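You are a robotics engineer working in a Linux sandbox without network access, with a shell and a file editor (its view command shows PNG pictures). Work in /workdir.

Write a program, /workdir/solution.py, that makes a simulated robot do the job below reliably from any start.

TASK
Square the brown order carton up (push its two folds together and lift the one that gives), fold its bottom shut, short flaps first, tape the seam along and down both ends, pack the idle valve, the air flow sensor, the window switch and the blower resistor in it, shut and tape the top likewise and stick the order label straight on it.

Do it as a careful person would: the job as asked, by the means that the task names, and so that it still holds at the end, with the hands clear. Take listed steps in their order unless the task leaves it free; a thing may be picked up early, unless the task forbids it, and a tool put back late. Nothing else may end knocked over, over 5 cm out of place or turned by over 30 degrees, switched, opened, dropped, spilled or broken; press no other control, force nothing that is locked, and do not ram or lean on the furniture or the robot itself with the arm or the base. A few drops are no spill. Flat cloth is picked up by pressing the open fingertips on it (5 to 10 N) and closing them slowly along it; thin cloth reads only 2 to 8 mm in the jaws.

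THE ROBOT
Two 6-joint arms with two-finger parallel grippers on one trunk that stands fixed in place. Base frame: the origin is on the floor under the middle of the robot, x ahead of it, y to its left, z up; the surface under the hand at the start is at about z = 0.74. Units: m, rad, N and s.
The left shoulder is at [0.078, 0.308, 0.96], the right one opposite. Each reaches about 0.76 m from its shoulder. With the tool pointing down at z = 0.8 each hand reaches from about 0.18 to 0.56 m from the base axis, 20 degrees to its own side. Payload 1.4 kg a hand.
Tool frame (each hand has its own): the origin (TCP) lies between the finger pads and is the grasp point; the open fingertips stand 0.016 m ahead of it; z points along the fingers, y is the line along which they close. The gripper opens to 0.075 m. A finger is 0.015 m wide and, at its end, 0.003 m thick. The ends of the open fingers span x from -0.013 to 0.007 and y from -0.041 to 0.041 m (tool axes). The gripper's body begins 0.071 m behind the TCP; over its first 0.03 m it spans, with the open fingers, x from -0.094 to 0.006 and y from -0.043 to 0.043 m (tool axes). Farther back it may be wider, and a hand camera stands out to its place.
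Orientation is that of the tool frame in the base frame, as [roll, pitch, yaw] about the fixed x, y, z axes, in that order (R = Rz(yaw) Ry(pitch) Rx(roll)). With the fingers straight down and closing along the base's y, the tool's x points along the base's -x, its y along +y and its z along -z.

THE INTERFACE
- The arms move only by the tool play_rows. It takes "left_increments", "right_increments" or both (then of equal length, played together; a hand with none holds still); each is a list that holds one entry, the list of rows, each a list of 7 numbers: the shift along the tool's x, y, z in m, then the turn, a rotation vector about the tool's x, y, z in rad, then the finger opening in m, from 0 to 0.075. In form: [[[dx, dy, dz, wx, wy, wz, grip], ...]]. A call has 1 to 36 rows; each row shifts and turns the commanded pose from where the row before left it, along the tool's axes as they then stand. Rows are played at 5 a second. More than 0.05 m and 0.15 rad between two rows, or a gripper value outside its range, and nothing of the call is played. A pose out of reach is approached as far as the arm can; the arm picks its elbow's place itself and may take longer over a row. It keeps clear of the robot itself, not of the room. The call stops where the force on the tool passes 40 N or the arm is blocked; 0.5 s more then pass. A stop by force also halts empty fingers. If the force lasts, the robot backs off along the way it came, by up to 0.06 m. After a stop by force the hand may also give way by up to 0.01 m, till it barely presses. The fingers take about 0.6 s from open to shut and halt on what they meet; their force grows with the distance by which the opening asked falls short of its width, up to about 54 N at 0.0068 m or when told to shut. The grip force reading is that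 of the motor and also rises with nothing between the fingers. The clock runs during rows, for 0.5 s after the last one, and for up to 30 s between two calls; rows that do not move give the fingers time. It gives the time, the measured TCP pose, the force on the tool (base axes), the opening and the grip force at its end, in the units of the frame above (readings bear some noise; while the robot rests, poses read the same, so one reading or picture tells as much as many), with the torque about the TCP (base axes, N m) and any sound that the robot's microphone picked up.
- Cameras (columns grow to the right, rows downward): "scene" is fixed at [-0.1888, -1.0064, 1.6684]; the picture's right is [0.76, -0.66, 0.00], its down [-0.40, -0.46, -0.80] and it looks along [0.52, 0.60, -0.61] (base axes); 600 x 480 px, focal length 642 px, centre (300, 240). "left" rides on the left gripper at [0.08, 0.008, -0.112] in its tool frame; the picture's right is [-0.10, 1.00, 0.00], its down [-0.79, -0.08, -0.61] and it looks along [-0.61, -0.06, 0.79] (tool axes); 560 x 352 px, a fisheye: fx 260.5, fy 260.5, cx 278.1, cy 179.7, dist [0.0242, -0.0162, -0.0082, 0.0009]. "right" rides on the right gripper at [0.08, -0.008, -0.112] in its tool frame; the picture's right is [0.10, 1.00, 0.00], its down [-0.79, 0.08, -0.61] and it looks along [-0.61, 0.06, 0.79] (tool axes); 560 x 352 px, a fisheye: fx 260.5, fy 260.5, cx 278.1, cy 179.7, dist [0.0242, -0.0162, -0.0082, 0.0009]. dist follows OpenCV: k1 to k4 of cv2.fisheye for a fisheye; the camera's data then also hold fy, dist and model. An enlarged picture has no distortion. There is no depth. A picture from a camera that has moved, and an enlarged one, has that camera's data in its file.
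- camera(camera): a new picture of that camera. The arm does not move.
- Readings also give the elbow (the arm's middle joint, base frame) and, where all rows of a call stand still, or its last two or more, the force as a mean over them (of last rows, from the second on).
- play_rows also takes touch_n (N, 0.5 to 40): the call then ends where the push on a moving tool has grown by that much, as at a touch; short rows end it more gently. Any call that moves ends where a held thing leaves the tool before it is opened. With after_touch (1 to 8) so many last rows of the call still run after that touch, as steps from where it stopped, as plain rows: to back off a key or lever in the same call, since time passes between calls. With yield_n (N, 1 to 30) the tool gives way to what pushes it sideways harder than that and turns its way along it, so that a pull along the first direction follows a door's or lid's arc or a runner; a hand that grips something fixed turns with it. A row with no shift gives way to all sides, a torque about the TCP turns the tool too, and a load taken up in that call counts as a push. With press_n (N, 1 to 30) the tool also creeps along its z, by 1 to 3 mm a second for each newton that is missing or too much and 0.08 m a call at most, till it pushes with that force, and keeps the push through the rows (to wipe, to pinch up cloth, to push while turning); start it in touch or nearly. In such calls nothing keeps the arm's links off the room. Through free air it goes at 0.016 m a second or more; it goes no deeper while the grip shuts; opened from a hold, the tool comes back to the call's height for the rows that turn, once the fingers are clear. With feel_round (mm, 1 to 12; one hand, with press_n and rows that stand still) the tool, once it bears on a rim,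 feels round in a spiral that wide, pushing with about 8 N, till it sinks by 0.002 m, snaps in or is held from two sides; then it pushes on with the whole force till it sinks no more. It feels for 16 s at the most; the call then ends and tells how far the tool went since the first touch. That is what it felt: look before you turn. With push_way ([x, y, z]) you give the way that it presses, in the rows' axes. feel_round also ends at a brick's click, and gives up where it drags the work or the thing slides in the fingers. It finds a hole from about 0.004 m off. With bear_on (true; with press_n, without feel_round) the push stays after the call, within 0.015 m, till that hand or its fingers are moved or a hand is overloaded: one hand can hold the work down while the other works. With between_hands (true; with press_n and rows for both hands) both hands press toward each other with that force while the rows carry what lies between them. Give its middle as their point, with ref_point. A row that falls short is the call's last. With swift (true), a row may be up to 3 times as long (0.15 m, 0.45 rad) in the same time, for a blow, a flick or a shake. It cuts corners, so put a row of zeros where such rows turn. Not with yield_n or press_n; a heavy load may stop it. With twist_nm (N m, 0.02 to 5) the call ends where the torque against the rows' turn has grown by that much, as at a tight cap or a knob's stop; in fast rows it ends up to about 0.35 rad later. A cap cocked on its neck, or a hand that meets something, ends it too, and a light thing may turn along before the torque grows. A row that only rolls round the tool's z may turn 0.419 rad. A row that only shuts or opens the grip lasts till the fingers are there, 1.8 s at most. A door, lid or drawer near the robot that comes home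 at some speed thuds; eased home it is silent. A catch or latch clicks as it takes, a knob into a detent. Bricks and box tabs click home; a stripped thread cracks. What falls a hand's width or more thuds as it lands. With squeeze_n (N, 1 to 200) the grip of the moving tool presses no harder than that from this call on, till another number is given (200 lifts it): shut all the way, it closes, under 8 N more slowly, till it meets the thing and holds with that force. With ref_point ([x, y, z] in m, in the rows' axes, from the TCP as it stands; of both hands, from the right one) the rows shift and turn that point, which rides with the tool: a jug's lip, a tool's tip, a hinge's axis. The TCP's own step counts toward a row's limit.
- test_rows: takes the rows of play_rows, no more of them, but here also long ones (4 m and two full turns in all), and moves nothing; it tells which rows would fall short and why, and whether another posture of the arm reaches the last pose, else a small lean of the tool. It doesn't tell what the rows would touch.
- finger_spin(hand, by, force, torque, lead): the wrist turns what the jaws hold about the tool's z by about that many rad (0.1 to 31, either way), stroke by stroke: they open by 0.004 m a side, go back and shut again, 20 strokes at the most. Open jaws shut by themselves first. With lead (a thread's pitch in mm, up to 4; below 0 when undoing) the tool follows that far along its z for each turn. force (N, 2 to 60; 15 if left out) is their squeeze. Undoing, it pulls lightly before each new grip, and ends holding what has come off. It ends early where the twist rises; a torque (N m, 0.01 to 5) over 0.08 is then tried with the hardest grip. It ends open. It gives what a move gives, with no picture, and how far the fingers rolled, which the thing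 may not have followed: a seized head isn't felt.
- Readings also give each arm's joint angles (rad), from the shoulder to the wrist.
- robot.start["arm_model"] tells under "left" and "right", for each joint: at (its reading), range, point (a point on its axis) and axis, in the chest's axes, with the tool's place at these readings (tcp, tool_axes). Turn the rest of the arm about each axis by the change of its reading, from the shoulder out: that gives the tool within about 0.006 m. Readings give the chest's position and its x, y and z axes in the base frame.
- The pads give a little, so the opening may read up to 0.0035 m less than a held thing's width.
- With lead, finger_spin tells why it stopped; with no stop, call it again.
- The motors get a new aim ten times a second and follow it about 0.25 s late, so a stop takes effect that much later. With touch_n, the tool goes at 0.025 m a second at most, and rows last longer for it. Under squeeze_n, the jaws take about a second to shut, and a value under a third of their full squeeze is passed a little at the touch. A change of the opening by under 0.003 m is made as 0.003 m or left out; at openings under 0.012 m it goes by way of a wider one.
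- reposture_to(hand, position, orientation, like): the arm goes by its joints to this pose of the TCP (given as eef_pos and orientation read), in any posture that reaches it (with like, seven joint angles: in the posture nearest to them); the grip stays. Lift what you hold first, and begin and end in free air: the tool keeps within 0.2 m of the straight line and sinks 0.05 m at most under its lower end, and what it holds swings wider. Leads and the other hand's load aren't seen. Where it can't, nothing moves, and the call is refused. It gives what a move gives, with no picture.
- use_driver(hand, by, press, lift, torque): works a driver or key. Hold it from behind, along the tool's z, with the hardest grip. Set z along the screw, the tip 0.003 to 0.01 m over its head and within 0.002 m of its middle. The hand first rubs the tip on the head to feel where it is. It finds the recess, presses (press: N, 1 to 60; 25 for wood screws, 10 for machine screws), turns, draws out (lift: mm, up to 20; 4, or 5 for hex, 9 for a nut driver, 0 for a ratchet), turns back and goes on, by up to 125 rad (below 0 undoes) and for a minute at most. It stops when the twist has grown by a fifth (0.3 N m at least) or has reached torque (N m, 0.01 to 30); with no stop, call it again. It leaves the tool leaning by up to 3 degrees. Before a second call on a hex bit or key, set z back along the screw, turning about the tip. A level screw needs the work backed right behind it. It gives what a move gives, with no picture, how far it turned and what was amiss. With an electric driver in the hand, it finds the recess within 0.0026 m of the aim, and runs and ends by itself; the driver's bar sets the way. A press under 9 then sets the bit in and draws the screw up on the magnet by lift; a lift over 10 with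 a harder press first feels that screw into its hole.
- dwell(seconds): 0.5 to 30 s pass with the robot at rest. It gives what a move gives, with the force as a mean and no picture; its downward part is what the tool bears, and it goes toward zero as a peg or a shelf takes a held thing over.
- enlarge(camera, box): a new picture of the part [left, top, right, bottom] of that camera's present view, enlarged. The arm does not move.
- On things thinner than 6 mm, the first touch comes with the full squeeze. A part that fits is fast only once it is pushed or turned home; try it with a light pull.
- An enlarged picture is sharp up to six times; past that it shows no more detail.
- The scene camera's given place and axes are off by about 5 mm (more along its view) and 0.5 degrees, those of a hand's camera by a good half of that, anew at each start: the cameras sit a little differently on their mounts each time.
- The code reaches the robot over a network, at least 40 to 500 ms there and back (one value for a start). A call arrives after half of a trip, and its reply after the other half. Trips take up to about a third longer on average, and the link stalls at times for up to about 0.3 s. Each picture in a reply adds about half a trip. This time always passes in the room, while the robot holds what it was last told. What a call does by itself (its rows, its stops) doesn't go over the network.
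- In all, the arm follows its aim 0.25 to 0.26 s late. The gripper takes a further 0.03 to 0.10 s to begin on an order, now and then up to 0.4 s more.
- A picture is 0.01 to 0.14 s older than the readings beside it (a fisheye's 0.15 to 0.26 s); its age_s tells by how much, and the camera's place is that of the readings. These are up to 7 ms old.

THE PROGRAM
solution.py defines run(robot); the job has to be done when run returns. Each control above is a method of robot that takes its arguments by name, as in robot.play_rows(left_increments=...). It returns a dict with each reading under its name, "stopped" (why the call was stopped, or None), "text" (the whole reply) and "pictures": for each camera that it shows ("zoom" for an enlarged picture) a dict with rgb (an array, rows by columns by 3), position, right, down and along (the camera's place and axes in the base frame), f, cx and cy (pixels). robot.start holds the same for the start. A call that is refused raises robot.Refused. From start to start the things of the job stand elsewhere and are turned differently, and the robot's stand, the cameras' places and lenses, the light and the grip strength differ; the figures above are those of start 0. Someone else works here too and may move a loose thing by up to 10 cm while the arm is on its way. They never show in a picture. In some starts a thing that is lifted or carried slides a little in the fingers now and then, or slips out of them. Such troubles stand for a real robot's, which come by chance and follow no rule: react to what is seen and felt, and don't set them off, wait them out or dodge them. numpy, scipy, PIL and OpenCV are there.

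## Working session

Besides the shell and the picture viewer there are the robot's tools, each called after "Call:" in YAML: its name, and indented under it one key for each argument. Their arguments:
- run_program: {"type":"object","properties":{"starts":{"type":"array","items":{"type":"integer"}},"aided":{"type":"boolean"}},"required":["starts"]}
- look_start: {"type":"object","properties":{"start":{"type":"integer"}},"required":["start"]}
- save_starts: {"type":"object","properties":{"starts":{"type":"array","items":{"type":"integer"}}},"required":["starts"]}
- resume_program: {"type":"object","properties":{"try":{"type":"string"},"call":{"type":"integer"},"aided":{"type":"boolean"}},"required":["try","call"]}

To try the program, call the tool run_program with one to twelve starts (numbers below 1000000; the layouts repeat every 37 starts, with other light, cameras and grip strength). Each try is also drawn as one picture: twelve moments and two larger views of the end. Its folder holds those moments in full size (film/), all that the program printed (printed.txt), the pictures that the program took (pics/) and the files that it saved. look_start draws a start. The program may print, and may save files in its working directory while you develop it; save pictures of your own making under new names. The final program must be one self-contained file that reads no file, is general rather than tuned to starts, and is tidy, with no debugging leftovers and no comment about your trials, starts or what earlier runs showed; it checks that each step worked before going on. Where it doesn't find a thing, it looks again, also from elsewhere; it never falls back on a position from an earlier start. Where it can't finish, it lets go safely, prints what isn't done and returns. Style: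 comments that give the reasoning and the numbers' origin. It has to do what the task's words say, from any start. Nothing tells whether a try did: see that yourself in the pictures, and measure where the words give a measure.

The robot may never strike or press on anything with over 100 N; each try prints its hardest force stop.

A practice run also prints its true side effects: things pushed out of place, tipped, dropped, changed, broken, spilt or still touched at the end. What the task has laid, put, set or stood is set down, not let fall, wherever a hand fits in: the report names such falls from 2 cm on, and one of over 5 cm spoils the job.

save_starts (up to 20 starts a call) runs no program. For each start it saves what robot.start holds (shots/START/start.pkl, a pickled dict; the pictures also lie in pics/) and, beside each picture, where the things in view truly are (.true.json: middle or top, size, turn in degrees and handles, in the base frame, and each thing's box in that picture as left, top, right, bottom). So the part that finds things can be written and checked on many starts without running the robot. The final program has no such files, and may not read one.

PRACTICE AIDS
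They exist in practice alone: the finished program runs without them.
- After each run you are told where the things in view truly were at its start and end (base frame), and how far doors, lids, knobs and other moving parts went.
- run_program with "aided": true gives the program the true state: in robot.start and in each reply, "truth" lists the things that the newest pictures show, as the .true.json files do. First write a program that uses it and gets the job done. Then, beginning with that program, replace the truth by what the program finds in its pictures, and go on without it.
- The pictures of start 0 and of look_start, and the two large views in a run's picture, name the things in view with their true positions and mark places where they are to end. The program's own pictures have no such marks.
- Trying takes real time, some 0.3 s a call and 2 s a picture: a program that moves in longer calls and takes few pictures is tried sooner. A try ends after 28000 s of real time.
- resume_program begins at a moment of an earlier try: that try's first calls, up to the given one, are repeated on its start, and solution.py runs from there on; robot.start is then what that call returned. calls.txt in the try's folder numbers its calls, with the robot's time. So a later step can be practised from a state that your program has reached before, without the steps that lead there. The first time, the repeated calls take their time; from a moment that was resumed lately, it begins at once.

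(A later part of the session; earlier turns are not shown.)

```bash
cd /workdir && cat dev/m_plan.py dev/m_view.py
```

```text
# ------------------------------------------------------------------ choosing poses and ways

def grid(*values):
    return np.stack(np.meshgrid(*values, indexing="ij"), -1).reshape(-1, len(values)).astype(float)


def over(excess, tolerance):
    """A cost that is 0 without excess and 1 at the tolerance."""
    return (np.maximum(excess, 0) / tolerance) ** 2


def attitudes(side, point, leans=range(-30, 81, 10), swings=range(-45, 46, 15), rolls=range(-105, 106, 15)):
    """Tool orientations near a point: leaning away from the shoulder, swung to the side and rolled (degrees)."""
    lean, swing, roll = grid(leans, swings, rolls).T
    q = np.stack([heading(point - FOOT[side]) + 0 * lean, 0 * lean, 0 * lean, 180 - lean, swing, roll], -1)
    return forward(side, np.radians(q))[:, :3, :3]


def rise(R, normal):
    """By how many degrees the shut fingers rise from a face that their tips touch."""
    return np.degrees(np.arcsin((unit(RIDGE_WAY) @ np.swapaxes(R, -1, -2) @ normal).min(-1)))


def poking(point, R, normal):
    """Tool poses that put the foremost corner of the shut fingertips on a point of a face."""
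    corners = RIDGE_START @ np.swapaxes(R, 1, 2)
    return pose(point - corners[np.arange(len(R)), (corners @ normal).argmin(1)], R)


def other(side):
    return LEFT if side == RIGHT else RIGHT


class Planner(Arms):
    """Arms that know what stands round them."""

    def __init__(self, robot):
        super().__init__(robot)
        self.table = 0.74
        self.solids = {"trunk": TRUNK}

    def boxes(self, *without):
        return [box for name, boxes in self.solids.items() if name not in without for box in boxes]

    def gaps(self, side, q, boxes, opening=None, alone=False, load=None):
        """The centre of each ball of the arm and how clear it is of the table, the boxes and the other arm."""
        arm, mate = self.arm[side], self.arm[other(side)]
        load = arm.load if load is None else load
        centres, radii = body_balls(side, q, arm.grip if opening is None else opening, load)
        free = centres[..., 2] - self.table
        for box in boxes:
            free = np.minimum(free, box.distance(centres))
        # The hand and its load may also meet their own upper arm, whose balls come last.
        riding = len(FINGER) * 2 + len(PALM) + len(load)
        own = length(centres[..., :riding, None, :] - centres[..., None, -4:, :]) - radii[-4:]
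        free[..., :riding] = np.minimum(free[..., :riding], own.min(-1))
        if not alone:
            balls, sizes = body_balls(mate.side, mate.q, mate.grip, mate.load)
            free = np.minimum(free, (cdist(centres.reshape(-1, 3), balls) - sizes).min(-1).reshape(free.shape))
        return centres, free - radii

    def strain(self, side, poses, boxes, touching=2, **how):
        """Joint angles, and a cost that passes 1 as a joint nears its limit or a ball, but the first few, a box."""
        q, room = inverse(side, poses)
        cost = over(0.2 - room, 0.12) + 100 * (room < 0)
        near = room > -0.1
        free = self.gaps(side, q[near], boxes, **how)[1][:, touching:]
        cost[near] += ((np.maximum(0.025 - free, 0) / 0.018) ** 3).max(-1)
        return q, cost

    def choose(self, side, steps, boxes=None, liking=None, **how):
        """One pose from each step's options, so that the whole way is easy, clear and smooth. Gives its worst cost too."""
        total = before = None
        trail = []
        for k, options in enumerate(steps):
            q, cost = self.strain(side, options, boxes[k] if boxes else self.boxes(), **how)
            cost = cost + (liking[k] if liking else 0)
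            keep = np.argsort(cost)[:400]
            q, cost = q[keep], cost[keep]
            onward = np.zeros((len(q), 1)) if k == 0 else total + 3 * cdist(q, before, "sqeuclidean")
            trail.append((options[keep], cost, onward.argmin(1)))
            total, before = cost + onward.min(1), q
        way, worst, index = [], 0, total.argmin()
        for options, cost, came_from in trail[::-1]:
            way, worst, index = [options[index]] + way, max(worst, cost[index]), came_from[index]
        return way, worst

    def easiest(self, side, options, moves, boxes, liking=0, **how):
        """The option that is best at its worst when it is carried through these moves, and that cost."""
        costs = np.zeros(len(options))
        for k, move in enumerate(moves):
            hopeful = np.argsort(costs + liking)[:600 if k else None]
            costs[np.setdiff1d(np.arange(len(costs)), hopeful)] = np.inf
            costs[hopeful] = np.maximum(costs[hopeful], self.strain(side, move @ options[hopeful], boxes, **how)[1])
        return options[(costs + liking).argmin()], (costs + liking).min()

    def beside(self, side, options, lift, boxes, opening, way):
        """The easiest of these poses, reached from that high above, that leaves room for the other arm on its way."""
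        mate = self.arm[other(side)]
        q, cost = self.strain(side, options, boxes, touching=4, opening=opening, alone=True)
        cost += self.strain(side, pose(lift * Z) @ options, boxes, touching=4, opening=opening, alone=True)[1]
        balls, sizes = body_balls(mate.side, inverse(mate.side, np.array(way))[0], 0.022, mate.load)
        good = np.argsort(cost)[:500]
        centres, radii = body_balls(side, q[good], opening)
        free = (cdist(centres.reshape(-1, 3), balls.reshape(-1, 3)) - np.tile(sizes, len(balls))).min(1).reshape(len(good), -1) - radii
        cost = cost[good] + (np.maximum(0.04 - free.min(1), 0) / 0.025) ** 3 + (1 + options[good, 2, 2])
        note(self, side, [options[good[cost.argmin()]]], [cost.min(), 1000 + 1000 * free.min(1)[cost.argmin()]])
        return options[good[cost.argmin()]]

    def route(self, side, goal, opening):
        """A clear joint path: the shortest way through a cloud of postures, checked link by link."""
        arm, boxes = self.arm[side], self.boxes()
        ends = np.array([arm.q, goal])
        opening = max(opening, arm.grip)
        end_centres, end_free = self.gaps(side, ends, boxes, opening)

        def link(a, b, step):
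            return np.linspace(a, b, 2 + int(np.abs((b - a) * SWEEP).max() / step))

        def clear(a, b, margin):
            # The ends may lie close to something, so the margin opens like a funnel from them.
            centres, free = self.gaps(side, link(a, b, 0.008), boxes, opening)
            funnel = (end_free[:, None] + 0.2 * length(centres - end_centres[:, None])).min(0)
            return (free > np.minimum(margin, funnel - 0.004)).all()

        random = np.random.default_rng(0)
        tools = forward(side, ends)[random.integers(2, size=150)]
        away = random.uniform((-0.1, -0.1, 0), (0.06, 0.1, 0.25), (150, 3)) - 0.05 * tools[:, :3, 2]
        backed, room = inverse(side, pose(away * random.uniform(0.2, 1, (150, 1))) @ tools)
        loose = ends[0] + random.uniform(size=(150, 1)) * (goal - ends[0]) + random.normal(0, 0.35, (150, 6))
        cloud = np.vstack([backed[room > 0.03], np.clip(loose, LOW + 0.1, HIGH - 0.1)])
        for margin in (0.03, 0.015, 0.005):
            nodes = np.array([*ends, *(q for q in cloud if clear(q, q, margin))]) if not clear(*ends, margin) else ends
            lengths = cdist(nodes * SWEEP, nodes * SWEEP) + 0.02
            for _ in range(300):
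                before = dijkstra(lengths, indices=0, return_predecessors=True)[1]
                if before[1] < 0:
                    break
                chain = [1]
                while chain[0]:
                    chain.insert(0, before[chain[0]])
                links = list(zip(chain, chain[1:]))
                blocked = [pair for pair in links if not clear(*nodes[list(pair)], margin)]
                if not blocked:
                    return [q for pair in links for q in [*link(*nodes[list(pair)], 0.03)[1:], nodes[pair[1]]]]
                for pair in blocked:
                    lengths[pair] = 0
        raise Failed("the %s arm finds no clear way" % side)

    def go(self, side, T, opening=None):
        """Through free air to a pose."""
        opening = self.arm[side].grip if opening is None else opening
        goal, room = inverse(side, T)
        if room < -0.05:
            raise Failed("the %s arm cannot reach" % side)
        for _ in range(3):
            path = self.route(side, np.clip(goal, LOW, HIGH), opening)
            if not self.play({side: path}, push={side: np.zeros(3)}, grip={side: opening}):
                return
        raise Failed("the %s arm is blocked on its way" % side)

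    def go_both(self, poses):
        """With shut jaws. The arm whose goal is the clearer of the other arm goes first."""
        room = {side: self.gaps(side, inverse(side, T)[0], [], 0)[1][6:].min() for side, T in poses.items()}
        first = max(room, key=room.get)
        if room[first] < 0.02:
            self.make_room(first)
        for side in (first, other(first)):
            self.go(side, poses[side], 0)

    def park(self, side):
        """Drawn in and turned outward, high above the table."""
        T = forward(side, np.radians([-5 if side == LEFT else -35, -15, 85, 75, 0, 0]))
        if apart(T, self.arm[side].aim)[0] > 0.01:
            self.go(side, T)

    def make_room(self, side):
        self.park(other(side))

# ------------------------------------------------------------------ pictures
# Things are told apart by their warmth, the logarithm of red over blue, which shade hardly
# changes. Counted from the blue table's, it is 0.35 for grey, 0.73 for card and over 1.1 for the gun.

class View:
    """One picture. Its frame has x to the right, y down and z along the view."""

    ANGLES = np.linspace(0, 1.3, 400)

    def __init__(self, name, picture):
        self.name, self.rgb = name, np.ascontiguousarray(picture["rgb"])
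        self.frame = pose(picture["position"], frame_zx(picture["along"], picture["right"]))
        self.focal = np.array([picture["f"], picture["fy"]])
        self.centre = np.array([picture["cx"], picture["cy"]])
        self.radii = self.ANGLES * np.polyval([*picture["dist"][::-1], 1], self.ANGLES ** 2)
        self.all_rays = np.float32(self.rays(np.indices(self.rgb.shape[:2])[::-1].transpose(1, 2, 0)))
        self.hidden = self.all_rays[..., 2] < 0.5         # the fisheye's picture ends 60 degrees off its axis
        self.read_colours()

    def read_colours(self):
        logs = np.log(cv2.GaussianBlur(np.float32(self.rgb), (0, 0), 0.6) + 10)
        warmth, light = logs[..., 0] - logs[..., 2], logs.mean(-1)
        blue = (warmth < -0.27) & ~self.hidden
        # The cameras balance their colours as they go; where no table is in sight its usual values serve.
        table = (np.median(warmth[blue]), np.median(light[blue])) if blue.sum() > 3000 else (-0.4, 4.85)
        self.warmth, self.light = warmth - table[0], light - table[1]
        self.off_table = np.zeros_like(blue)
        self.green = logs[..., 1] - (logs[..., 0] + logs[..., 2]) / 2

    def evidence(self, stuff):
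        """For each pixel, from 1 if it surely shows that stuff to -1 if surely not."""
        if stuff == "card":
            sure = np.minimum((self.warmth - 0.53) / 0.1, np.maximum(1.2 - self.warmth, 0) / 0.1)
        elif stuff == "gun":
            sure = np.minimum((self.warmth - 0.53) / 0.1, np.where(self.off_table, (self.warmth - 0.93) / 0.15, 1).clip(0))
        elif stuff == "red":
            sure = np.minimum((self.warmth - 0.8) / 0.1, (-self.green - 0.12) / 0.08)
        elif stuff == "paper":
            sure = np.minimum((self.light - 0.2) / 0.1, (0.2 - np.abs(self.warmth - 0.36)) / 0.06)
            sure = cv2.morphologyEx(sure, cv2.MORPH_CLOSE, np.ones((7, 7)))       # over the print
        else:                                             # anything but the table
            black = np.minimum((-self.light - 0.75) / 0.2, (self.warmth - 0.09) / 0.06)
            sure = np.maximum.reduce([(self.warmth - 0.17) / 0.08, (self.green - 0.12) / 0.05, black])
        if stuff == "part":                               # none of the four is brown, but for the yellow numbers on them
            sure = np.minimum(sure, cv2.morphologyEx((0.58 - self.warmth) / 0.08, cv2.MORPH_CLOSE, np.ones((21, 21))))
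        if stuff in ("card", "gun"):
            # Blur takes about a pixel off these outlines.
            sure = cv2.dilate(sure, cv2.getStructuringElement(cv2.MORPH_CROSS, (3, 3)))
        return np.float32(np.clip(sure, -1, np.where(self.off_table, 0.25, 1))) * ~self.hidden

    def mark_table(self, outline, height):
        """The floor is as brown as the card, so what is not seen against the table proves little."""
        corners = (np.c_[outline, np.full(len(outline), height)] - self.frame[:3, 3]) @ self.frame[:3, :3]
        self.off_table = (self.all_rays @ np.float32(cross(corners, np.roll(corners, -1, 0)).T) > 0).any(-1)

    def project(self, points):
        local = (np.asarray(points) - self.frame[:3, 3]) @ self.frame[:3, :3]
        radius = np.interp(np.arctan2(length(local[..., :2]), local[..., 2]), self.ANGLES, self.radii)
        return unit(local[..., :2]) * radius[..., None] * self.focal + self.centre

    def rays(self, pixels):
        """In the camera's own axes."""
        flat = (np.asarray(pixels) - self.centre) / self.focal
        angle = np.interp(length(flat), self.radii, self.ANGLES)[..., None]
        return np.concatenate([unit(flat) * np.sin(angle), np.cos(angle)], -1)

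    def sample(self, image, points, beyond=0):
        """An image of this picture's size, read where a sheet of points appears."""
        return cv2.remap(np.float32(image), np.float32(self.project(points)), None, cv2.INTER_LINEAR, borderValue=beyond)

    def hide(self, centres, radii):
        """Mark what these balls cover; those that hold the camera itself cover nothing."""
        local = (centres - self.frame[:3, 3]) @ self.frame[:3, :3]
        ahead = length(local) > radii + 0.05
        cones = np.arcsin((radii[ahead] + 0.004) / length(local[ahead]))
        self.hidden |= (self.all_rays @ np.float32(unit(local[ahead]).T) > np.float32(np.cos(cones))).any(-1)

    def hide_boxes(self, boxes, margin=0.006, nearer=np.inf):
        for box in boxes:
            self.hidden |= box.entry(self.frame[:3, 3], self.all_rays @ self.frame[:3, :3].T, margin) < nearer


class Patch:
    """A view's evidence round a point, as a camera without distortion would show it."""

    def __init__(self, view, stuff, point, radius):
        way = point - view.frame[:3, 3]
        self.frame = pose(view.frame[:3, 3], frame_zx(way, view.frame[:3, 0]))
        self.half = int(np.clip(radius / 0.0012, 70, 180))
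        self.focal = self.half / np.tan(np.arcsin(min(radius / length(way), 0.82)))
        rows, columns = (np.indices((2 * self.half, 2 * self.half)) - self.half) / self.focal
        rays = np.dstack([columns, rows, np.ones_like(rows)])
        # Each pixel counts as much as it covers of the real picture, but no more than from 0.4 m away.
        self.evidence = view.sample(view.evidence(stuff), at(self.frame, rays))
        self.evidence *= (view.focal[0] / self.focal * min(length(way) / 0.4, 1)) ** 2 / length(rays) ** 3

    def under(self, solids):
        """The evidence within the outline of some convex solids, each given by its corners."""
        mask = np.zeros(self.evidence.shape, np.uint8)
        for corners in solids:
            local = (corners - self.frame[:3, 3]) @ self.frame[:3, :3]
            pixels = local[:, :2] / np.maximum(local[:, 2:], 0.01) * self.focal + self.half
            cv2.fillConvexPoly(mask, cv2.convexHull(np.int32(16 * pixels)), 1, shift=4)
        return self.evidence[mask.view(bool)]


def fit(patches, model, guess, spread, rounds=20):
    """The numbers for which a model's outline holds the most evidence, found by ever narrower trials.
    Also gives the mean evidence within that outline: near 1 if the thing is really there."""
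    random, count = np.random.default_rng(0), 12 + 4 * len(guess)
    middle, shape = np.zeros(len(guess)), np.eye(len(guess))

    def evidence(steps):
        solids = model(*(guess + steps * spread))
        return np.concatenate([patch.under(solids) for patch in patches])

    for _ in range(rounds):
        trials = random.multivariate_normal(middle, shape, count)
        best = trials[np.argsort([10 * steps @ steps - evidence(steps).sum() for steps in trials])[:count // 4]]
        shape = 0.55 * shape + 0.45 * (best - middle).T @ (best - middle) / len(best)
        middle = best.mean(0)
    return guess + middle * spread, evidence(middle).sum() / (np.abs(evidence(middle)).sum() + 30)


def patches_of(views, stuff, point, radius, most=5):
    """Of the views that show the most of that stuff there."""
    patches = [Patch(view, stuff, np.asarray(point), radius) for view in views]
    return sorted(patches, key=lambda patch: -patch.under([point + radius * Box.SIGNS / 3]).clip(0).sum())[:most]


def corners_of(boxes):
    return [box.corners() for box in boxes]
```

View /workdir/runs/073_start1/film.png

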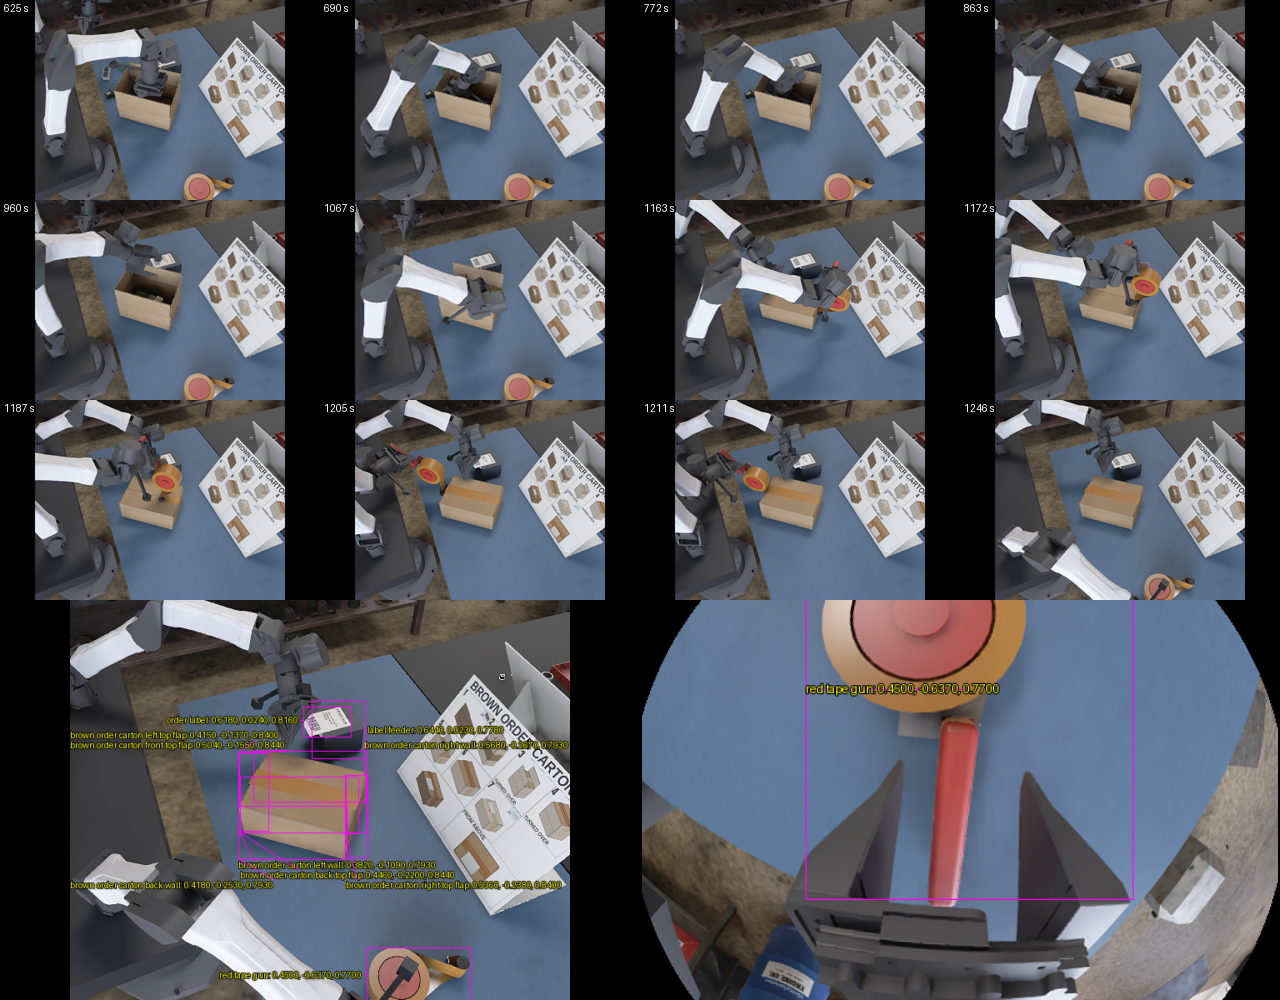

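```bash
cd /workdir && grep -v "^  \[" runs/073_start1/printed.txt | cut -c1-210 | head -70
```

```text
lay_ready left[2.89] [(0, 0, 74)]
  parts [324] 0.323 0.119 y69 m0.92 | 0.322 0.117 y69 m0.00
gap 0.0394
   l down 0.0394 err [-3.  1. -1.] [ 1. -0.  2.]
pack right[4.35] [(-17, 21, -110)]
  parts [342] 0.320 0.096 y59 m0.87 | 0.320 0.090 y60 m0.00
gap 0.0395
stow right[2.8] [(3, 22, -111), (-5, 22, -110), (-10, 21, -112), (-17, 21, -110), (-17, 21, -110), (-17, 21, -110), (-17, 21, -110)]
   r down 0.0395 err [ 0.  1. -3.] [ 1. -2.  1.]
  seen [355] t=702 match 0.975 [ 0.46  -0.182  0.788] yaw -41.6 shear 0.0 moved [ 1. -7.] | true lw=88 [-2.  3. -5.] -0.5
   true i [-89. 180. -80.] y-49 t0 | a [-201.   20.  -85.] y50 t0 | w [-44. -28. -75.] y-16 t0 | b [-229.  209.  -83.] y-18 t0
lay_ready left[2.87] [(0, 0, -101)]
  parts [361] 0.422 0.132 y-59 m0.90 | 0.418 0.132 y-60 m0.00
gap 0.0421
   l down 0.0421 err [-2.  2. -1.] [0. 0. 1.]
pack right[4.79] [(7, 35, -112)]
  parts [376] 0.404 0.119 y78 m0.92 | 0.410 0.120 y80 m0.00
gap 0.035
stow right[2.27] [(22, 38, -112), (19, 37, -112), (15, 36, -112), (11, 35, -112), (11, 35, -112), (7, 35, -112), (7, 35, -112)]
   r down 0.0349 err [ 1.  3. -1.] [-5. -1.  0.]
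  seen [391] t=784 match 0.974 [ 0.461 -0.179  0.788] yaw -40.1 shear 0.0 moved [1. 3.] | true lw=88 [-1.  6. -5.] 1.0
   true i [-83. 179. -80.] y-50 t0 | a [-199.   23.  -85.] y49 t0 | w [-43. -30. -75.] y-17 t0 | b [-37.  40. -76.] y-10 t0
lay_ready left[2.06] [(-10, -2, -14)]
  parts [397] 0.317 -0.028 y11 m0.62 | 0.316 -0.028 y10 m0.00
gap 0.0494
   l down 0.0494 err [-1. -0.  1.] [ 1. -0.  2.]
pack right[4.63] [(3, -15, -102)]
  parts [413] 0.378 0.057 y-20 m0.63 | 0.380 0.060 y-20 m0.00
gap 0.0492
stow right[3.29] [(11, -17, -104), (7, -16, -103), (3, -15, -103), (3, -15, -102), (3, -15, -103), (4, -14, -106), (3, -15, -102)]
   r down 0.0491 err [14. -5. 18.] [4. 0. 4.]
  seen [428] t=874 match 0.960 [ 0.459 -0.182  0.788] yaw -40.3 shear 0.0 moved [-2. -3.] | true lw=88 [-2.  5. -5.] 0.7
   true i [-85. 183. -80.] y-50 t0 | a [ 31. -30. -65.] y-22 t21 | w [-44. -28. -75.] y-16 t0 | b [-37.  43. -76.] y-10 t0
lay_ready left[3.61] [(18, -8, 23)]
  parts [434] 0.505 0.014 y-89 m0.88 | 0.511 0.020 y88 m0.00
gap 0.0481
   l down 0.0481 err [-1.  1.  6.] [-1.  1.  6.]
pack right[5.4] [(21, -6, -103)]
  parts [450] 0.374 0.061 y-57 m0.83 | 0.380 0.060 y-60 m0.00
gap 0.0464
stow right[2.66] [(37, -7, -106), (33, -6, -106), (29, -6, -106), (25, -5, -105), (21, -5, -105), (21, -5, -106), (21, -6, -103)]
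   r down 0.0463 err [2. 1. 1.] [ 5.  2. -5.]
  seen [466] t=961 match 0.965 [ 0.462 -0.178  0.788] yaw -42.2 shear 0.0 moved [3. 4.] | true lw=88 [-4.  6. -5.] 0.5
   true i [ 18.  30. -75.] y-16 t4 | a [ 36. -38. -79.] y-13 t4 | w [-43. -30. -75.] y-16 t0 | b [-54.  46. -76.] y-18 t0
SAVED packed after call 467 t=961
stroke_flap right[0.12  inf 0.12 0.58] [(20, -77, 28), (21, -72, 26), (25, -69, 27), (29, -66, 28), (29, -64, 33), (26, -63, 40), (27, -51, 43), (26, -40, 49)]
   r 0 err [ 0.  3. -0.] [-2.  1.  4.]
   r 15 err [ 0.  5. -1.] [-3. -0.  1.]
   r 30 err [ 0.  6. -1.] [0. 4. 6.]
   r 50 err [ 2.  5. -2.] [-0.  1.  7.]
   r 70 err [ 2.  5. -1.] [0. 0. 5.]
   r 88 err [ 3.  5. -2.] [-4. -4.  3.]
   r 106 err [5. 3. 8.] [2. 2. 0.]
   r 120 err [ 8.  1. 11.] [2. 0. 1.]
  seen [482] t=995 match 0.984 [ 0.463 -0.177  0.788] yaw -42.0 shear 0.0 moved [0. 1.] | true ltf=60 lw=88 [-3.  7. -5.] 0.6
stroke_flap right[ inf 4.29  inf 1.34] [(31, -26, -91), (30, -27, -88), (29, -28, -86), (23, -28, -82), (18, -27, -72), (25, -5, -60), (20, -3, -52), (20, -3, -53)]
   r 0 err [-2.  1. -3.] [-1. -1.  4.]
   r 15 err [ 0. -1. -2.] [6. 0. 5.]
   r 30 err [ 3. -4.  2.] [ 4. -2.  5.]
   r 50 err [-1. -3.  6.] [-8. -2.  7.]
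   r 70 err [10. 13.  4.] [1. 2. 6.]
   r 88 err [  1. -14.   2.] [3. 1. 4.]
   r 106 err [15. -0. 12.] [-6.  0.  5.]
   r 120 err [14.  1. 13.] [-3.  1.  6.]
  seen [497] t=1032 match 0.956 [ 0.461 -0.176  0.788] yaw -42.3 shear 0.0 moved [-2.  0.] | true ltf=60 rtf=62 lw=88 [-5.  7. -5.] 0.3
squeeze_crease right[597.52   3.32] [(7, -1, -41), (4, 3, -42), (4, 3, -42), (7, -1, -41), (7, 0, -42)]
   r 160 err [5. 5. 4.] [-9.  0.  3.]
  seen [508] t=1061 match 0.958 [ 0.469 -0.183  0.788] yaw -40.9 shear 0.0 moved [ 8. -7.] | true ltf=60 rtf=82 [-4.  8. -5.] 0.5
SAVED short4 after call 508 t=1061
stroke_flap right[0.06  inf] [(8, 73, -20), (14, 71, -19), (18, 68, -20), (20, 66, -22), (23, 65, -19), (20, 64, -26)]
```

```bash
cd /workdir && cat dev/m_eyes.py dev/m_carton.py dev/m_things.py dev/m_find.py
```

```text
# ------------------------------------------------------------------ looking round
# The readings are off by a degree or two in every joint, anew at each start. Both hands
# first take pictures from these postures (degrees; left, right). They stay 0.12 m over the table
# and short of the sheet's stand, see all of the table twice, and tell the joints' errors apart.

TOUR = np.radians([[[-35, 5, 80, 60, -40, -105], [-55, -5, 95, 75, 30, -10]],
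                   [[-65, 30, 60, 65, 20, -35], [-55, -5, 140, 10, 45, 10]],
                   [[-30, -5, 90, 70, 0, -5], [-20, -40, 120, 60, 20, 40]],
                   [[-75, 0, 145, 35, 75, 60], [-30, -45, 130, 30, -5, -20]],
                   [[-25, -10, 75, 70, -10, -80], [25, -5, 110, 75, -30, -25]],
                   [[10, -25, 105, 50, -40, -5], [55, 0, 70, 75, -10, -10]],
                   [[30, -15, 140, 30, -35, -50], [50, 20, 55, 75, -25, 60]]])


def matched_rays(views):
    """For each two views, the rays to the features that both show."""
    sift, found, pairs = cv2.SIFT_create(1500, contrastThreshold=0.02), [], {}
    for view in views:
        points, looks = sift.detectAndCompute(cv2.cvtColor(view.rgb, cv2.COLOR_RGB2GRAY), np.uint8(~view.hidden))
        if len(points) < 2:
            raise Failed("a hand's camera shows nothing")
        found.append((view.rays([point.pt for point in points]), np.sqrt(looks / looks.sum(1, keepdims=True))))
    for i, j in zip(*np.triu_indices(len(views), 1)):
        alike = found[i][1] @ found[j][1].T
        best, (second, first) = alike.argmax(1), np.partition(alike, -2, 1)[:, -2:].T
        sure = (1 - first < 0.6 * (1 - second)) & (alike.argmax(0)[best] == np.arange(len(best)))
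        if sure.sum() >= 15:
            pairs[i, j] = found[i][0][sure], found[j][0][best[sure]]
    return pairs


def calibrate(views):
    """The joint offsets and camera mounts with which matched rays meet; the views' frames are put right too.
    Gives six offsets and the mount's shift and turn for each arm."""
    pairs, count = matched_rays(views), len(views)
    # The spread of each unknown, as the robot's description has it; each single posture may be off by 0.06 degrees.
    spread = np.r_[np.tile([0.02, 0.008, 0.008, 0.06, 0.04, 0.06] + [0.002, 0.002, 0.006] + [0.005] * 3, 2), [0.001] * 6 * count]
    mounts = [inv(forward(view.name, view.joints)) @ view.frame for view in views]
    errors = np.zeros(len(spread))
    for tolerance in (0.05, 0.02, 0.008, 0.004, 0.002, 0.002, 0.002):
        effects = np.zeros((count, 6, len(errors)))       # of each unknown on each camera's place and turn
        for k, view in enumerate(views):
            arm, own = 12 * SIDES.index(view.name) + np.arange(12), 24 + 6 * k + np.arange(6)
            tool, points, axes = skeleton(view.name, view.joints + errors[arm[:6]] + errors[own])
            view.frame = tool @ mounts[k] @ pose(errors[arm[6:9]], turn_by(errors[arm[9:]]))
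            effects[k][:, arm[:6]] = effects[k][:, own] = np.c_[cross(axes, view.frame[:3, 3] - points), axes].T
            effects[k][:3, arm[6:9]] = effects[k][3:, arm[9:]] = view.frame[:3, :3]
        curvature, slope = np.diag(spread ** -2), errors / spread ** 2
        for (i, j), (a, b) in pairs.items():
            a, b = a @ views[i].frame[:3, :3].T, b @ views[j].frame[:3, :3].T
            base = views[i].frame[:3, 3] - views[j].frame[:3, 3]
            scale = np.hypot(length(cross(a, base)), length(cross(b, base)))
            miss = cross(a, b) @ base / scale
            shift = cross(a, b) - np.outer(cross(a, b) @ unit(base), unit(base))
            rows = np.c_[shift, cross(a, cross(b, base)), -shift, cross(b, cross(base, a))] / scale[:, None]
            weighed = rows.T / (1 + (miss / tolerance) ** 2) ** 2 / 0.002 ** 2
            effect = np.vstack(effects[[i, j]])
            curvature += effect.T @ (weighed @ rows) @ effect
            slope += effect.T @ (weighed @ miss)
        errors -= np.linalg.solve(curvature, slope)
    return errors[:24].reshape(2, 12)


class Seeing(Planner):

    def look(self, side):
        arm = self.arm[side]
        if self.moving:                       # the arm follows late, and a picture is up to 0.26 s old
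            self.wait(0.5)
        view = View(side, self.call("camera", camera=side)["pictures"][side])
        view.joints, view.frame = arm.joints, arm.tool @ inv(arm.reading) @ view.frame @ arm.mount
        for body in self.arm.values():
            centres, radii = body_balls(body.side, body.joints, body.gap, body.load)
            view.hide(centres, radii)
        return view

    def survey(self):
        """Pictures of the whole table, which also calibrate the arms."""
        views = []
        for arm in self.arm.values():
            arm.grip = 0
        for postures in TOUR:
            rows = 3 + int(max(np.abs((q - self.arm[side].q) * SWEEP).max() for side, q in zip(SIDES, postures)) / 0.03)
            if self.play({side: [*np.linspace(self.arm[side].q, q, rows), q, q] for side, q in zip(SIDES, postures)}):
                raise Failed("the arms are blocked")
            views += [self.look(side) for side in SIDES]
        for arm, errors in zip(self.arm.values(), calibrate(views)):
            arm.offset, arm.mount = errors[:6], pose(errors[6:9], turn_by(errors[9:]))
            arm.q = arm.q + arm.offset
        self.eye = {view.name: (inv(self.arm[view.name].tool) @ view.frame, view, ~view.hidden) for view in views[-2:]}
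        return views

    def share_seen(self, side, tools, points, past=()):
        """How many of these points the hand's camera shows, past the fingers and some boxes, for each tool pose."""
        mount, view, clear = self.eye[side]
        cameras = tools @ mount
        ways = points - cameras[:, None, :3, 3]
        shown = view.sample(clear, at(view.frame, ways @ cameras[:, :3, :3]))
        for box in past:
            shown *= box.entry(cameras[:, None, :3, 3], ways) > 1
        return shown.mean(1)

    def look_at(self, side, points, distance, again=0, past=()):
        """Move the hand no more than it takes to see the points from above, and look. Each time again it goes elsewhere."""
        arm, middle = self.arm[side], points.mean(0)
        random = np.random.default_rng(again)
        q = np.clip(arm.q + random.normal(0, 0.7, (6000, 6)) * random.uniform(size=(6000, 1)), LOW + 0.1, HIGH - 0.1)
        tools = forward(side, q)
        way = middle - (tools @ self.eye[side][0])[:, :3, 3]
        travel = np.abs((q - arm.q) * SWEEP).max(1)
        costs = (2 * np.abs(travel - 0.2 * (again > 0)) - 3 * self.share_seen(side, tools, points, past) + 1.5 * unit(way)[:, 2]
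                 + 2 * np.log(length(way) / distance) ** 2 + 10 * (q[:, 2] < 0.6))
        good = np.argsort(costs)[:500]
        cramped = self.gaps(side, q[good], self.boxes())[1].min(1) < 0.035
        self.go(side, tools[good[cramped.argmin()]], 0)
        return self.look(side)

# ------------------------------------------------------------------ the carton
# Sizes between the creases, as measured on the carton; its weight in N as read while it hangs in the jaws.

LONG, SHORT, WALL, FLAP, CARD, CARTON_WEIGHT = 0.24, 0.17, 0.101, 0.085, 0.004, 1.1
NEAR, FAR = ENDS = ("near", "far")
INWARD = {NEAR: 0, RIGHT: 90, FAR: 180, LEFT: 270}


class Carton:
    """The opened carton. Its frame lies amid the creases of the end in work, x along the seam, z out of that end.
    Its height runs from there to the other end, with that end's flaps while they are open."""

    def __init__(self, frame, height, shear=0.0, folded=None):
        self.frame, self.height, self.shear = frame, height, shear
        self.folded = dict(folded or dict.fromkeys(INWARD, 0.0))

    @property
    def middle(self):
        return at(self.frame, -WALL / 2 * Z)

    def moved(self, x=0.0, y=0.0, yaw=0.0, shear=0.0):
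        move = standing(x, y, yaw, 0)
        return Carton(pose(self.middle) @ move @ pose(-self.middle) @ self.frame, self.height, self.shear + shear, self.folded)

    def crease(self, edge):
        """A frame on a flap's crease, x inward. The short flaps are creased one thickness lower."""
        R, shear = rot(Z, INWARD[edge]), rot(Z, self.shear)
        if edge in ENDS:
            return self.frame @ pose(R @ (-LONG / 2, 0, -CARD), shear @ R)
        return self.frame @ pose(shear @ R @ (-SHORT / 2, 0, 0), R)

    def flap(self, edge, angle=None):
        """That frame turned with the flap, which runs along its z."""
        return self.crease(edge) @ pose(R=rot(Y, self.folded[edge] if angle is None else angle))

    def boxes(self, **angles):
        boxes = []
        for edge in INWARD:
            crease, half = self.crease(edge), np.array([CARD, SHORT if edge in ENDS else LONG, 0]) / 2
            depth = self.height - 2 * CARD * (edge in ENDS)
            flap = crease @ pose(R=rot(Y, angles.get(edge, self.folded[edge])))
            boxes += [Box(crease, -half - depth * Z, half), Box(flap, -half, half + FLAP * Z)]
        return boxes

# ------------------------------------------------------------------ the other things
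# Sizes as measured on them. The tape gun's frame lies amid it as it lies on its side:
# x towards the nose, z up. It rolls towards its -y.

GUN_HALF, GUN_WEIGHT, GUN_BALANCE = 0.029, 4.2, np.array([0.01, 0, 0])
ROLLER, ROLLER_RADIUS = np.array([0.141, -0.05, 0.003]), 0.0125
ROLL, ROLL_RADIUS, HANDLE_Y = np.array([0.036, 0.0085, 0]), 0.054, -0.0175
GUN_BALLS = np.array([[*(ROLLER + z * Z), ROLLER_RADIUS] for z in (0.013, -0.013)] + [[0.1, -0.025, 0, 0.025], [*ROLL, 0.058]]
                     + [[x, HANDLE_Y, 0, 0.018] for x in (-0.04, -0.075, -0.11, -0.14)])
GUN_SHAPE = [np.array([ROLL + ROLL_RADIUS * rot(Z, angle) @ X + z * Z for angle in range(0, 360, 20) for z in (-0.027, 0.027)]),
             Box(pose(), (-0.1535, HANDLE_Y - 0.011, -0.018), (-0.023, HANDLE_Y + 0.011, 0.014)).corners()]
LABEL, FEEDER_HEIGHT = np.array([0.114, 0.076, 0]), 0.075
PART = np.array([0.074, 0.044, 0.031])        # the four parts are within 0.006 of this


def part_box(place, size=PART + 0.006):
    """A part's frame lies on the table under its middle."""
    return Box(place, np.multiply(size, (-0.5, -0.5, 0)), np.multiply(size, (0.5, 0.5, 1)))


def gun_boxes(gun):
    return [Box(gun, (-0.02, -0.05, -GUN_HALF), (0.092, 0.063, GUN_HALF)), Box(gun, (0.09, -0.063, -GUN_HALF), (0.154, -0.01, GUN_HALF)),
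            Box(gun, (-0.154, -0.03, -0.018), (-0.02, -0.005, 0.016))]


def feeder_boxes(label):
    """The label's x runs from its free end into the feeder."""
    return [Box(label, (-0.033, -0.06, -FEEDER_HEIGHT), (0.085, 0.06, 0))]


def sheet_boxes(foot):
    """The instruction sheet, leaning back along x from the middle of its foot, and the stand behind it."""
    return [Box(foot @ pose(R=rot(Y, 30)), (0, -0.215, 0), (0.06, 0.215, 0.315)), Box(foot, (0.08, -0.215, 0), (0.26, 0.215, 0.12))]


def flat_boxes(flat):
    """The flat carton's layers. Its frame lies on the table under the lower long wall, x towards the fold that gives."""
    half, gap = WALL / 2 + FLAP, CARD / 2
    return [Box(flat, (gap - LONG / 2, -half, 0), (LONG / 2, half, CARD)),
            Box(flat @ pose(-LONG / 2 * X, rot(Y, -2)), (gap, CARD - half, 0.003), (SHORT + gap, half - CARD, 0.007)),
            Box(flat, (SHORT - LONG / 2 + gap, -half, 0.005), (SHORT + LONG / 2 - gap, half, 0.013))]

# ------------------------------------------------------------------ finding the things

CELL = 0.004
GROUND = np.stack(np.meshgrid(np.arange(0.1, 1.1, CELL), np.arange(-1, 0.7, CELL), 0, indexing="ij"), -1)[:, :, 0]


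def fused(views, stuff, height):
    """What the views say, from -1 to 1, about each cell of a level sheet. Near and steep views count most."""
    points, total, weight = GROUND + height * Z, 0, 1e-3
    for view in views:
        way = points - view.frame[:3, 3]
        evidence = view.sample(view.evidence(stuff), points) * (way[..., 2] / length(way) ** 2) ** 2
        total, weight = total + evidence, weight + np.abs(evidence)
    return total / weight


def blobs(mask, thinnest):
    """The cells of each connected patch, the largest first."""
    size = int(thinnest / CELL) | 1
    mask = cv2.morphologyEx(np.uint8(mask), cv2.MORPH_OPEN, cv2.getStructuringElement(cv2.MORPH_ELLIPSE, (size, size)))
    count, labels = cv2.connectedComponents(mask, connectivity=4)
    return sorted((GROUND[labels == k][:, :2] for k in range(1, count)), key=len, reverse=True)


def rectangle(cells):
    """Middle, heading of the longer side, and both sides of the tightest rectangle."""
    middle, sides, angle = cv2.minAreaRect(np.float32(cells))
    return np.array([*middle, angle + 90 * (sides[0] < sides[1])]), np.sort(sides)[::-1]


def likest(found, sides, name):
    """The patch that is most like a rectangle with these sides."""
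    misfits = [length(rectangle(cells)[1] / sides - 1) for cells in found]
    if min(misfits, default=1) > 0.45:
        raise Failed("the %s is not in sight" % name)
    return found[np.argmin(misfits)]


def within(outline, points):
    """How far points lie inside a convex outline that runs anticlockwise."""
    inward = unit(np.roll(outline, -1, 0) - outline) @ [[0, 1], [-1, 0]]
    return (points[..., :2] @ inward.T - dot(outline, inward)).min(-1)


class Finding(Seeing):

    outline = None                            # of the table
    taped = packed = 0                        # how many seams and parts

    def look(self, side):
        view = super().look(side)
        if self.outline is not None:
            view.mark_table(self.outline, self.table)
        return view

    def find_all(self):
        views = self.survey()
        self.find_table(views)
        self.find_flat(views, level=0.008)
        self.find_sheet(views)
        self.find_gun(views)
        self.find_label(views)
        self.find_parts(views, 4)

    def expect(self, carton):
        self.carton, self.solids["carton"] = carton, carton.boxes()

    def view_carton(self, again):
        """Pictures from each hand that has the carton in sight; a free hand goes to look if none has it whole."""
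        points = np.vstack(corners_of(self.solids["carton"]))
        shares = {side: self.share_seen(side, arm.aim[None], points)[0] for side, arm in self.arm.items()}
        views = []
        if again or max(shares.values()) < 0.8:
            side = RIGHT if again % 2 and not len(self.arm[RIGHT].load) else LEFT
            views.append(self.look_at(side, points, 0.38, again))
            del shares[side]
        return views + [self.look(side) for side in shares if shares[side] > 0.4]

    def fit_carton(self, patches, carton, shear):
        for spread in ((0.012, 0.012, 4, shear), (0.05, 0.05, 15, shear), (0.006, 0.006, 3, shear)):
            change, match = fit(patches, lambda *move: corners_of(carton.moved(*move).boxes()), np.zeros(4), spread)
            carton = carton.moved(*change)
            if match > 0.95 and length(change[:2]) < 0.025:
                break
        return sum(patch.under(corners_of(carton.boxes())).sum() for patch in patches), match, carton

    def find_carton(self, rivals=(), **folded):
        """Put right where the carton stands and, till it is taped, how far it is out of square. Rivals are other ways it may be."""
        self.carton.folded.update(folded)
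        self.solids["carton"] = [box for carton in (self.carton, *rivals) for box in carton.boxes()]
        for again in range(3):
            views = self.view_carton(again)
            for view in views:
                view.hide_boxes(self.boxes("carton", "sheet", "trunk"), nearer=length(self.carton.middle - view.frame[:3, 3]) + 0.08)
            patches = patches_of(views, "card", self.carton.middle, 0.25)
            fits = [self.fit_carton(patches, carton, 0 if self.taped else 1.5) for carton in (self.carton, *rivals)]
            _, match, carton = max(fits, key=lambda fitted: fitted[0])
            seen(self, views, carton, match); rivals and print('  rivals', [round(f[0]) for f in fits])
            if match > 0.88:
                return self.expect(carton)
        raise Failed("the carton does not stand as it should")

    def find_folded(self, edge):
        """Whether a long flap has gone over; it then springs back to about 45 degrees."""
        self.find_carton([self.carton.moved()], **{edge: 45})
        return self.carton.folded[edge] > 0

    def find_table(self, views):
        blue = [cells for cells in blobs(fused(views, "thing", self.table) < -0.6, 0.03) if len(cells) * CELL ** 2 > 0.02]
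        if not blue:
            raise Failed("the table is not in sight")
        self.outline = cv2.approxPolyDP(cv2.convexHull(np.float32(np.vstack(blue))), 0.008, True)[:, 0]
        self.on_table = within(self.outline, GROUND) > 0.004
        for view in views:
            view.mark_table(self.outline, self.table)

    def find_flat(self, views, level=0.0):
        """The flat carton, and from it the table's height where the views allow that."""
        cells = likest(blobs((fused(views, "card", self.table + 0.01) > 0.3) & self.on_table, 0.1), (0.41, 0.27), "flat carton")
        guess = np.r_[rectangle(cells)[0], self.table]
        # The dark slots between the flaps lie 0.035 from the middle, away from the fold that gives.
        slots = grid(np.arange(-0.045, -0.025, 0.001), (-0.11, -0.09, -0.07, 0.07, 0.09, 0.11), [0.012]).reshape(-1, 6, 3)
        contrast = np.array([[np.ptp(view.sample(np.where(view.hidden, np.nan, view.light), at(standing(*guess), slots * (way, 1, 1)), np.nan), 0)
                              for view in views] for way in (1, -1)])
        guess[2] += 180 * (np.nanmedian(contrast[1]) > np.nanmedian(contrast[0]))
        found, _ = fit(patches_of(views, "card", guess[[0, 1, 3]], 0.27, 8),
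                       lambda *place: corners_of(flat_boxes(standing(*place) @ pose(-SHORT / 2 * X))), guess, (0.006, 0.006, 1.5, level))
        self.table, self.flat = found[3], standing(*found) @ pose(-SHORT / 2 * X)
        self.solids["carton"] = flat_boxes(self.flat)

    def find_sheet(self, views):
        white = blobs((fused(views, "paper", self.table + 0.01) > 0.5) & self.on_table, 0.02)
        if not white:
            raise Failed("the instruction sheet is not in sight")
        # Its foot is the longest edge that faces the robot.
        hull = cv2.approxPolyDP(cv2.convexHull(np.float32(white[0])), 0.015, True)[:, 0]
        edges = np.roll(hull, -1, 0) - hull
        k = edges[:, 1].argmin()
        foot = standing(*(hull[k] + edges[k] / 2), heading(edges[k]) + 90, self.table)
        found, _ = fit(patches_of(views, "paper", at(foot, (0.07, 0, 0.13)), 0.3),
                       lambda *place: corners_of(sheet_boxes(foot @ standing(*place, 0))[:1]), np.zeros(3), (0.01, 0.02, 2))
        self.solids["sheet"] = sheet_boxes(foot @ standing(*found, 0))

    def find_gun(self, views):
        height = self.table + GUN_HALF
        brown = self.solids["sheet"][:1] + self.solids["carton"]
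        clear = np.min([box.distance(GROUND + self.table * Z) for box in brown], 0) > 0.012
        for view in views:
            view.hide_boxes(brown)
        cells = likest(blobs(cv2.dilate(np.uint8((fused(views, "gun", height) > 0.3) & self.on_table & clear), np.ones((3, 3))), 0.012),
                       (0.28, 0.13), "tape gun")
        # The roll is its thickest part, and what is red beside that is the handle.
        roll = cells[(cdist(cells[::3], cells[::3]) < ROLL_RADIUS).sum(1).argmax() * 3]
        red = roll - GROUND[fused(views, "red", height) > 0.3][:, :2]
        yaw = heading(red[np.abs(length(red) - 0.14) < 0.055].sum(0)) - 11
        guess = np.r_[roll - (rot(Z, yaw) @ ROLL)[:2], yaw]
        found, match = fit(patches_of(views, "gun", (*guess[:2], height), 0.19),
                           lambda *place: [at(standing(*place, height), solid) for solid in GUN_SHAPE], guess, (0.012, 0.012, 6))
        self.gun = standing(*found, height)
        self.solids["gun"] = gun_boxes(self.gun)
        seen_gun(self, views, match)
        return match > 0.5

    def find_label(self, views):
        height = self.table + FEEDER_HEIGHT
        guess = rectangle(likest(blobs((fused(views, "paper", height) > 0) & self.on_table, 0.04), LABEL[:2], "label"))[0]
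        found, _ = fit(patches_of(views, "paper", (*guess[:2], height), 0.1),
                       lambda *place: [Box(standing(*place, height), -LABEL / 2, LABEL / 2).corners()], guess, (0.004, 0.004, 3))
        # The feeder hands the label out towards the worker.
        self.label = standing(*found[:2], wrap(found[2], 180), height)
        self.solids["feeder"] = feeder_boxes(self.label)

    def expect_parts(self, parts):
        self.parts, self.solids["parts"] = list(parts), [*map(part_box, parts)]

    def find_parts(self, views, count):
        """Whatever else lies on the table and has a part's size. Tells whether there are that many."""
        height, found = self.table + PART[2] / 2, []
        known = self.boxes("trunk", "parts")
        for view in views:
            view.hide_boxes(known + [Box(self.label, -LABEL / 2, LABEL / 2)])
        clear = np.min([box.distance(GROUND + height * Z) for box in known], 0) > 0.008
        for cells in blobs((fused(views, "part", height) > 0.4) & self.on_table & clear, 0.012):
            sides = rectangle(cells)[1]
            if 0.0011 < len(cells) * CELL ** 2 < 0.009 and sides[1] > 0.025 and min(length(cells[0] - FOOT[side][:2]) for side in SIDES) < 0.85:
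                # Two parts that nearly touch make one patch.
                shares = cv2.kmeans(np.float32(cells), 1 + int(sides[0] > 0.105), None, (cv2.TERM_CRITERIA_MAX_ITER, 20, 0), 3,
                                    cv2.KMEANS_PP_CENTERS)[1][:, 0]
                for own in (cells[shares == k] for k in set(shares)):
                    found.append(self.fit_part(views, standing(*own.mean(0), heading(np.linalg.eigh(np.cov(own.T))[1][:, 1]), self.table)))
        seen_parts(self, views, found)
        self.expect_parts([part for part, match in sorted(found, key=lambda fitted: -fitted[1])[:count] if match > 0.4])
        return len(self.parts) == count

    def fit_part(self, views, guess, turned=12):
        found, match = fit(patches_of(views, "part", at(guess, PART[2] / 2 * Z), 0.075),
                           lambda x, y, yaw, *size: [part_box(guess @ standing(x, y, yaw, 0), size).corners()],
                           np.r_[0, 0, 0, PART - 0.01 * Y], (0.004, 0.004, turned, 0.002, 0.005, 0.002))
        return guess @ standing(*found[:3], 0), match
```

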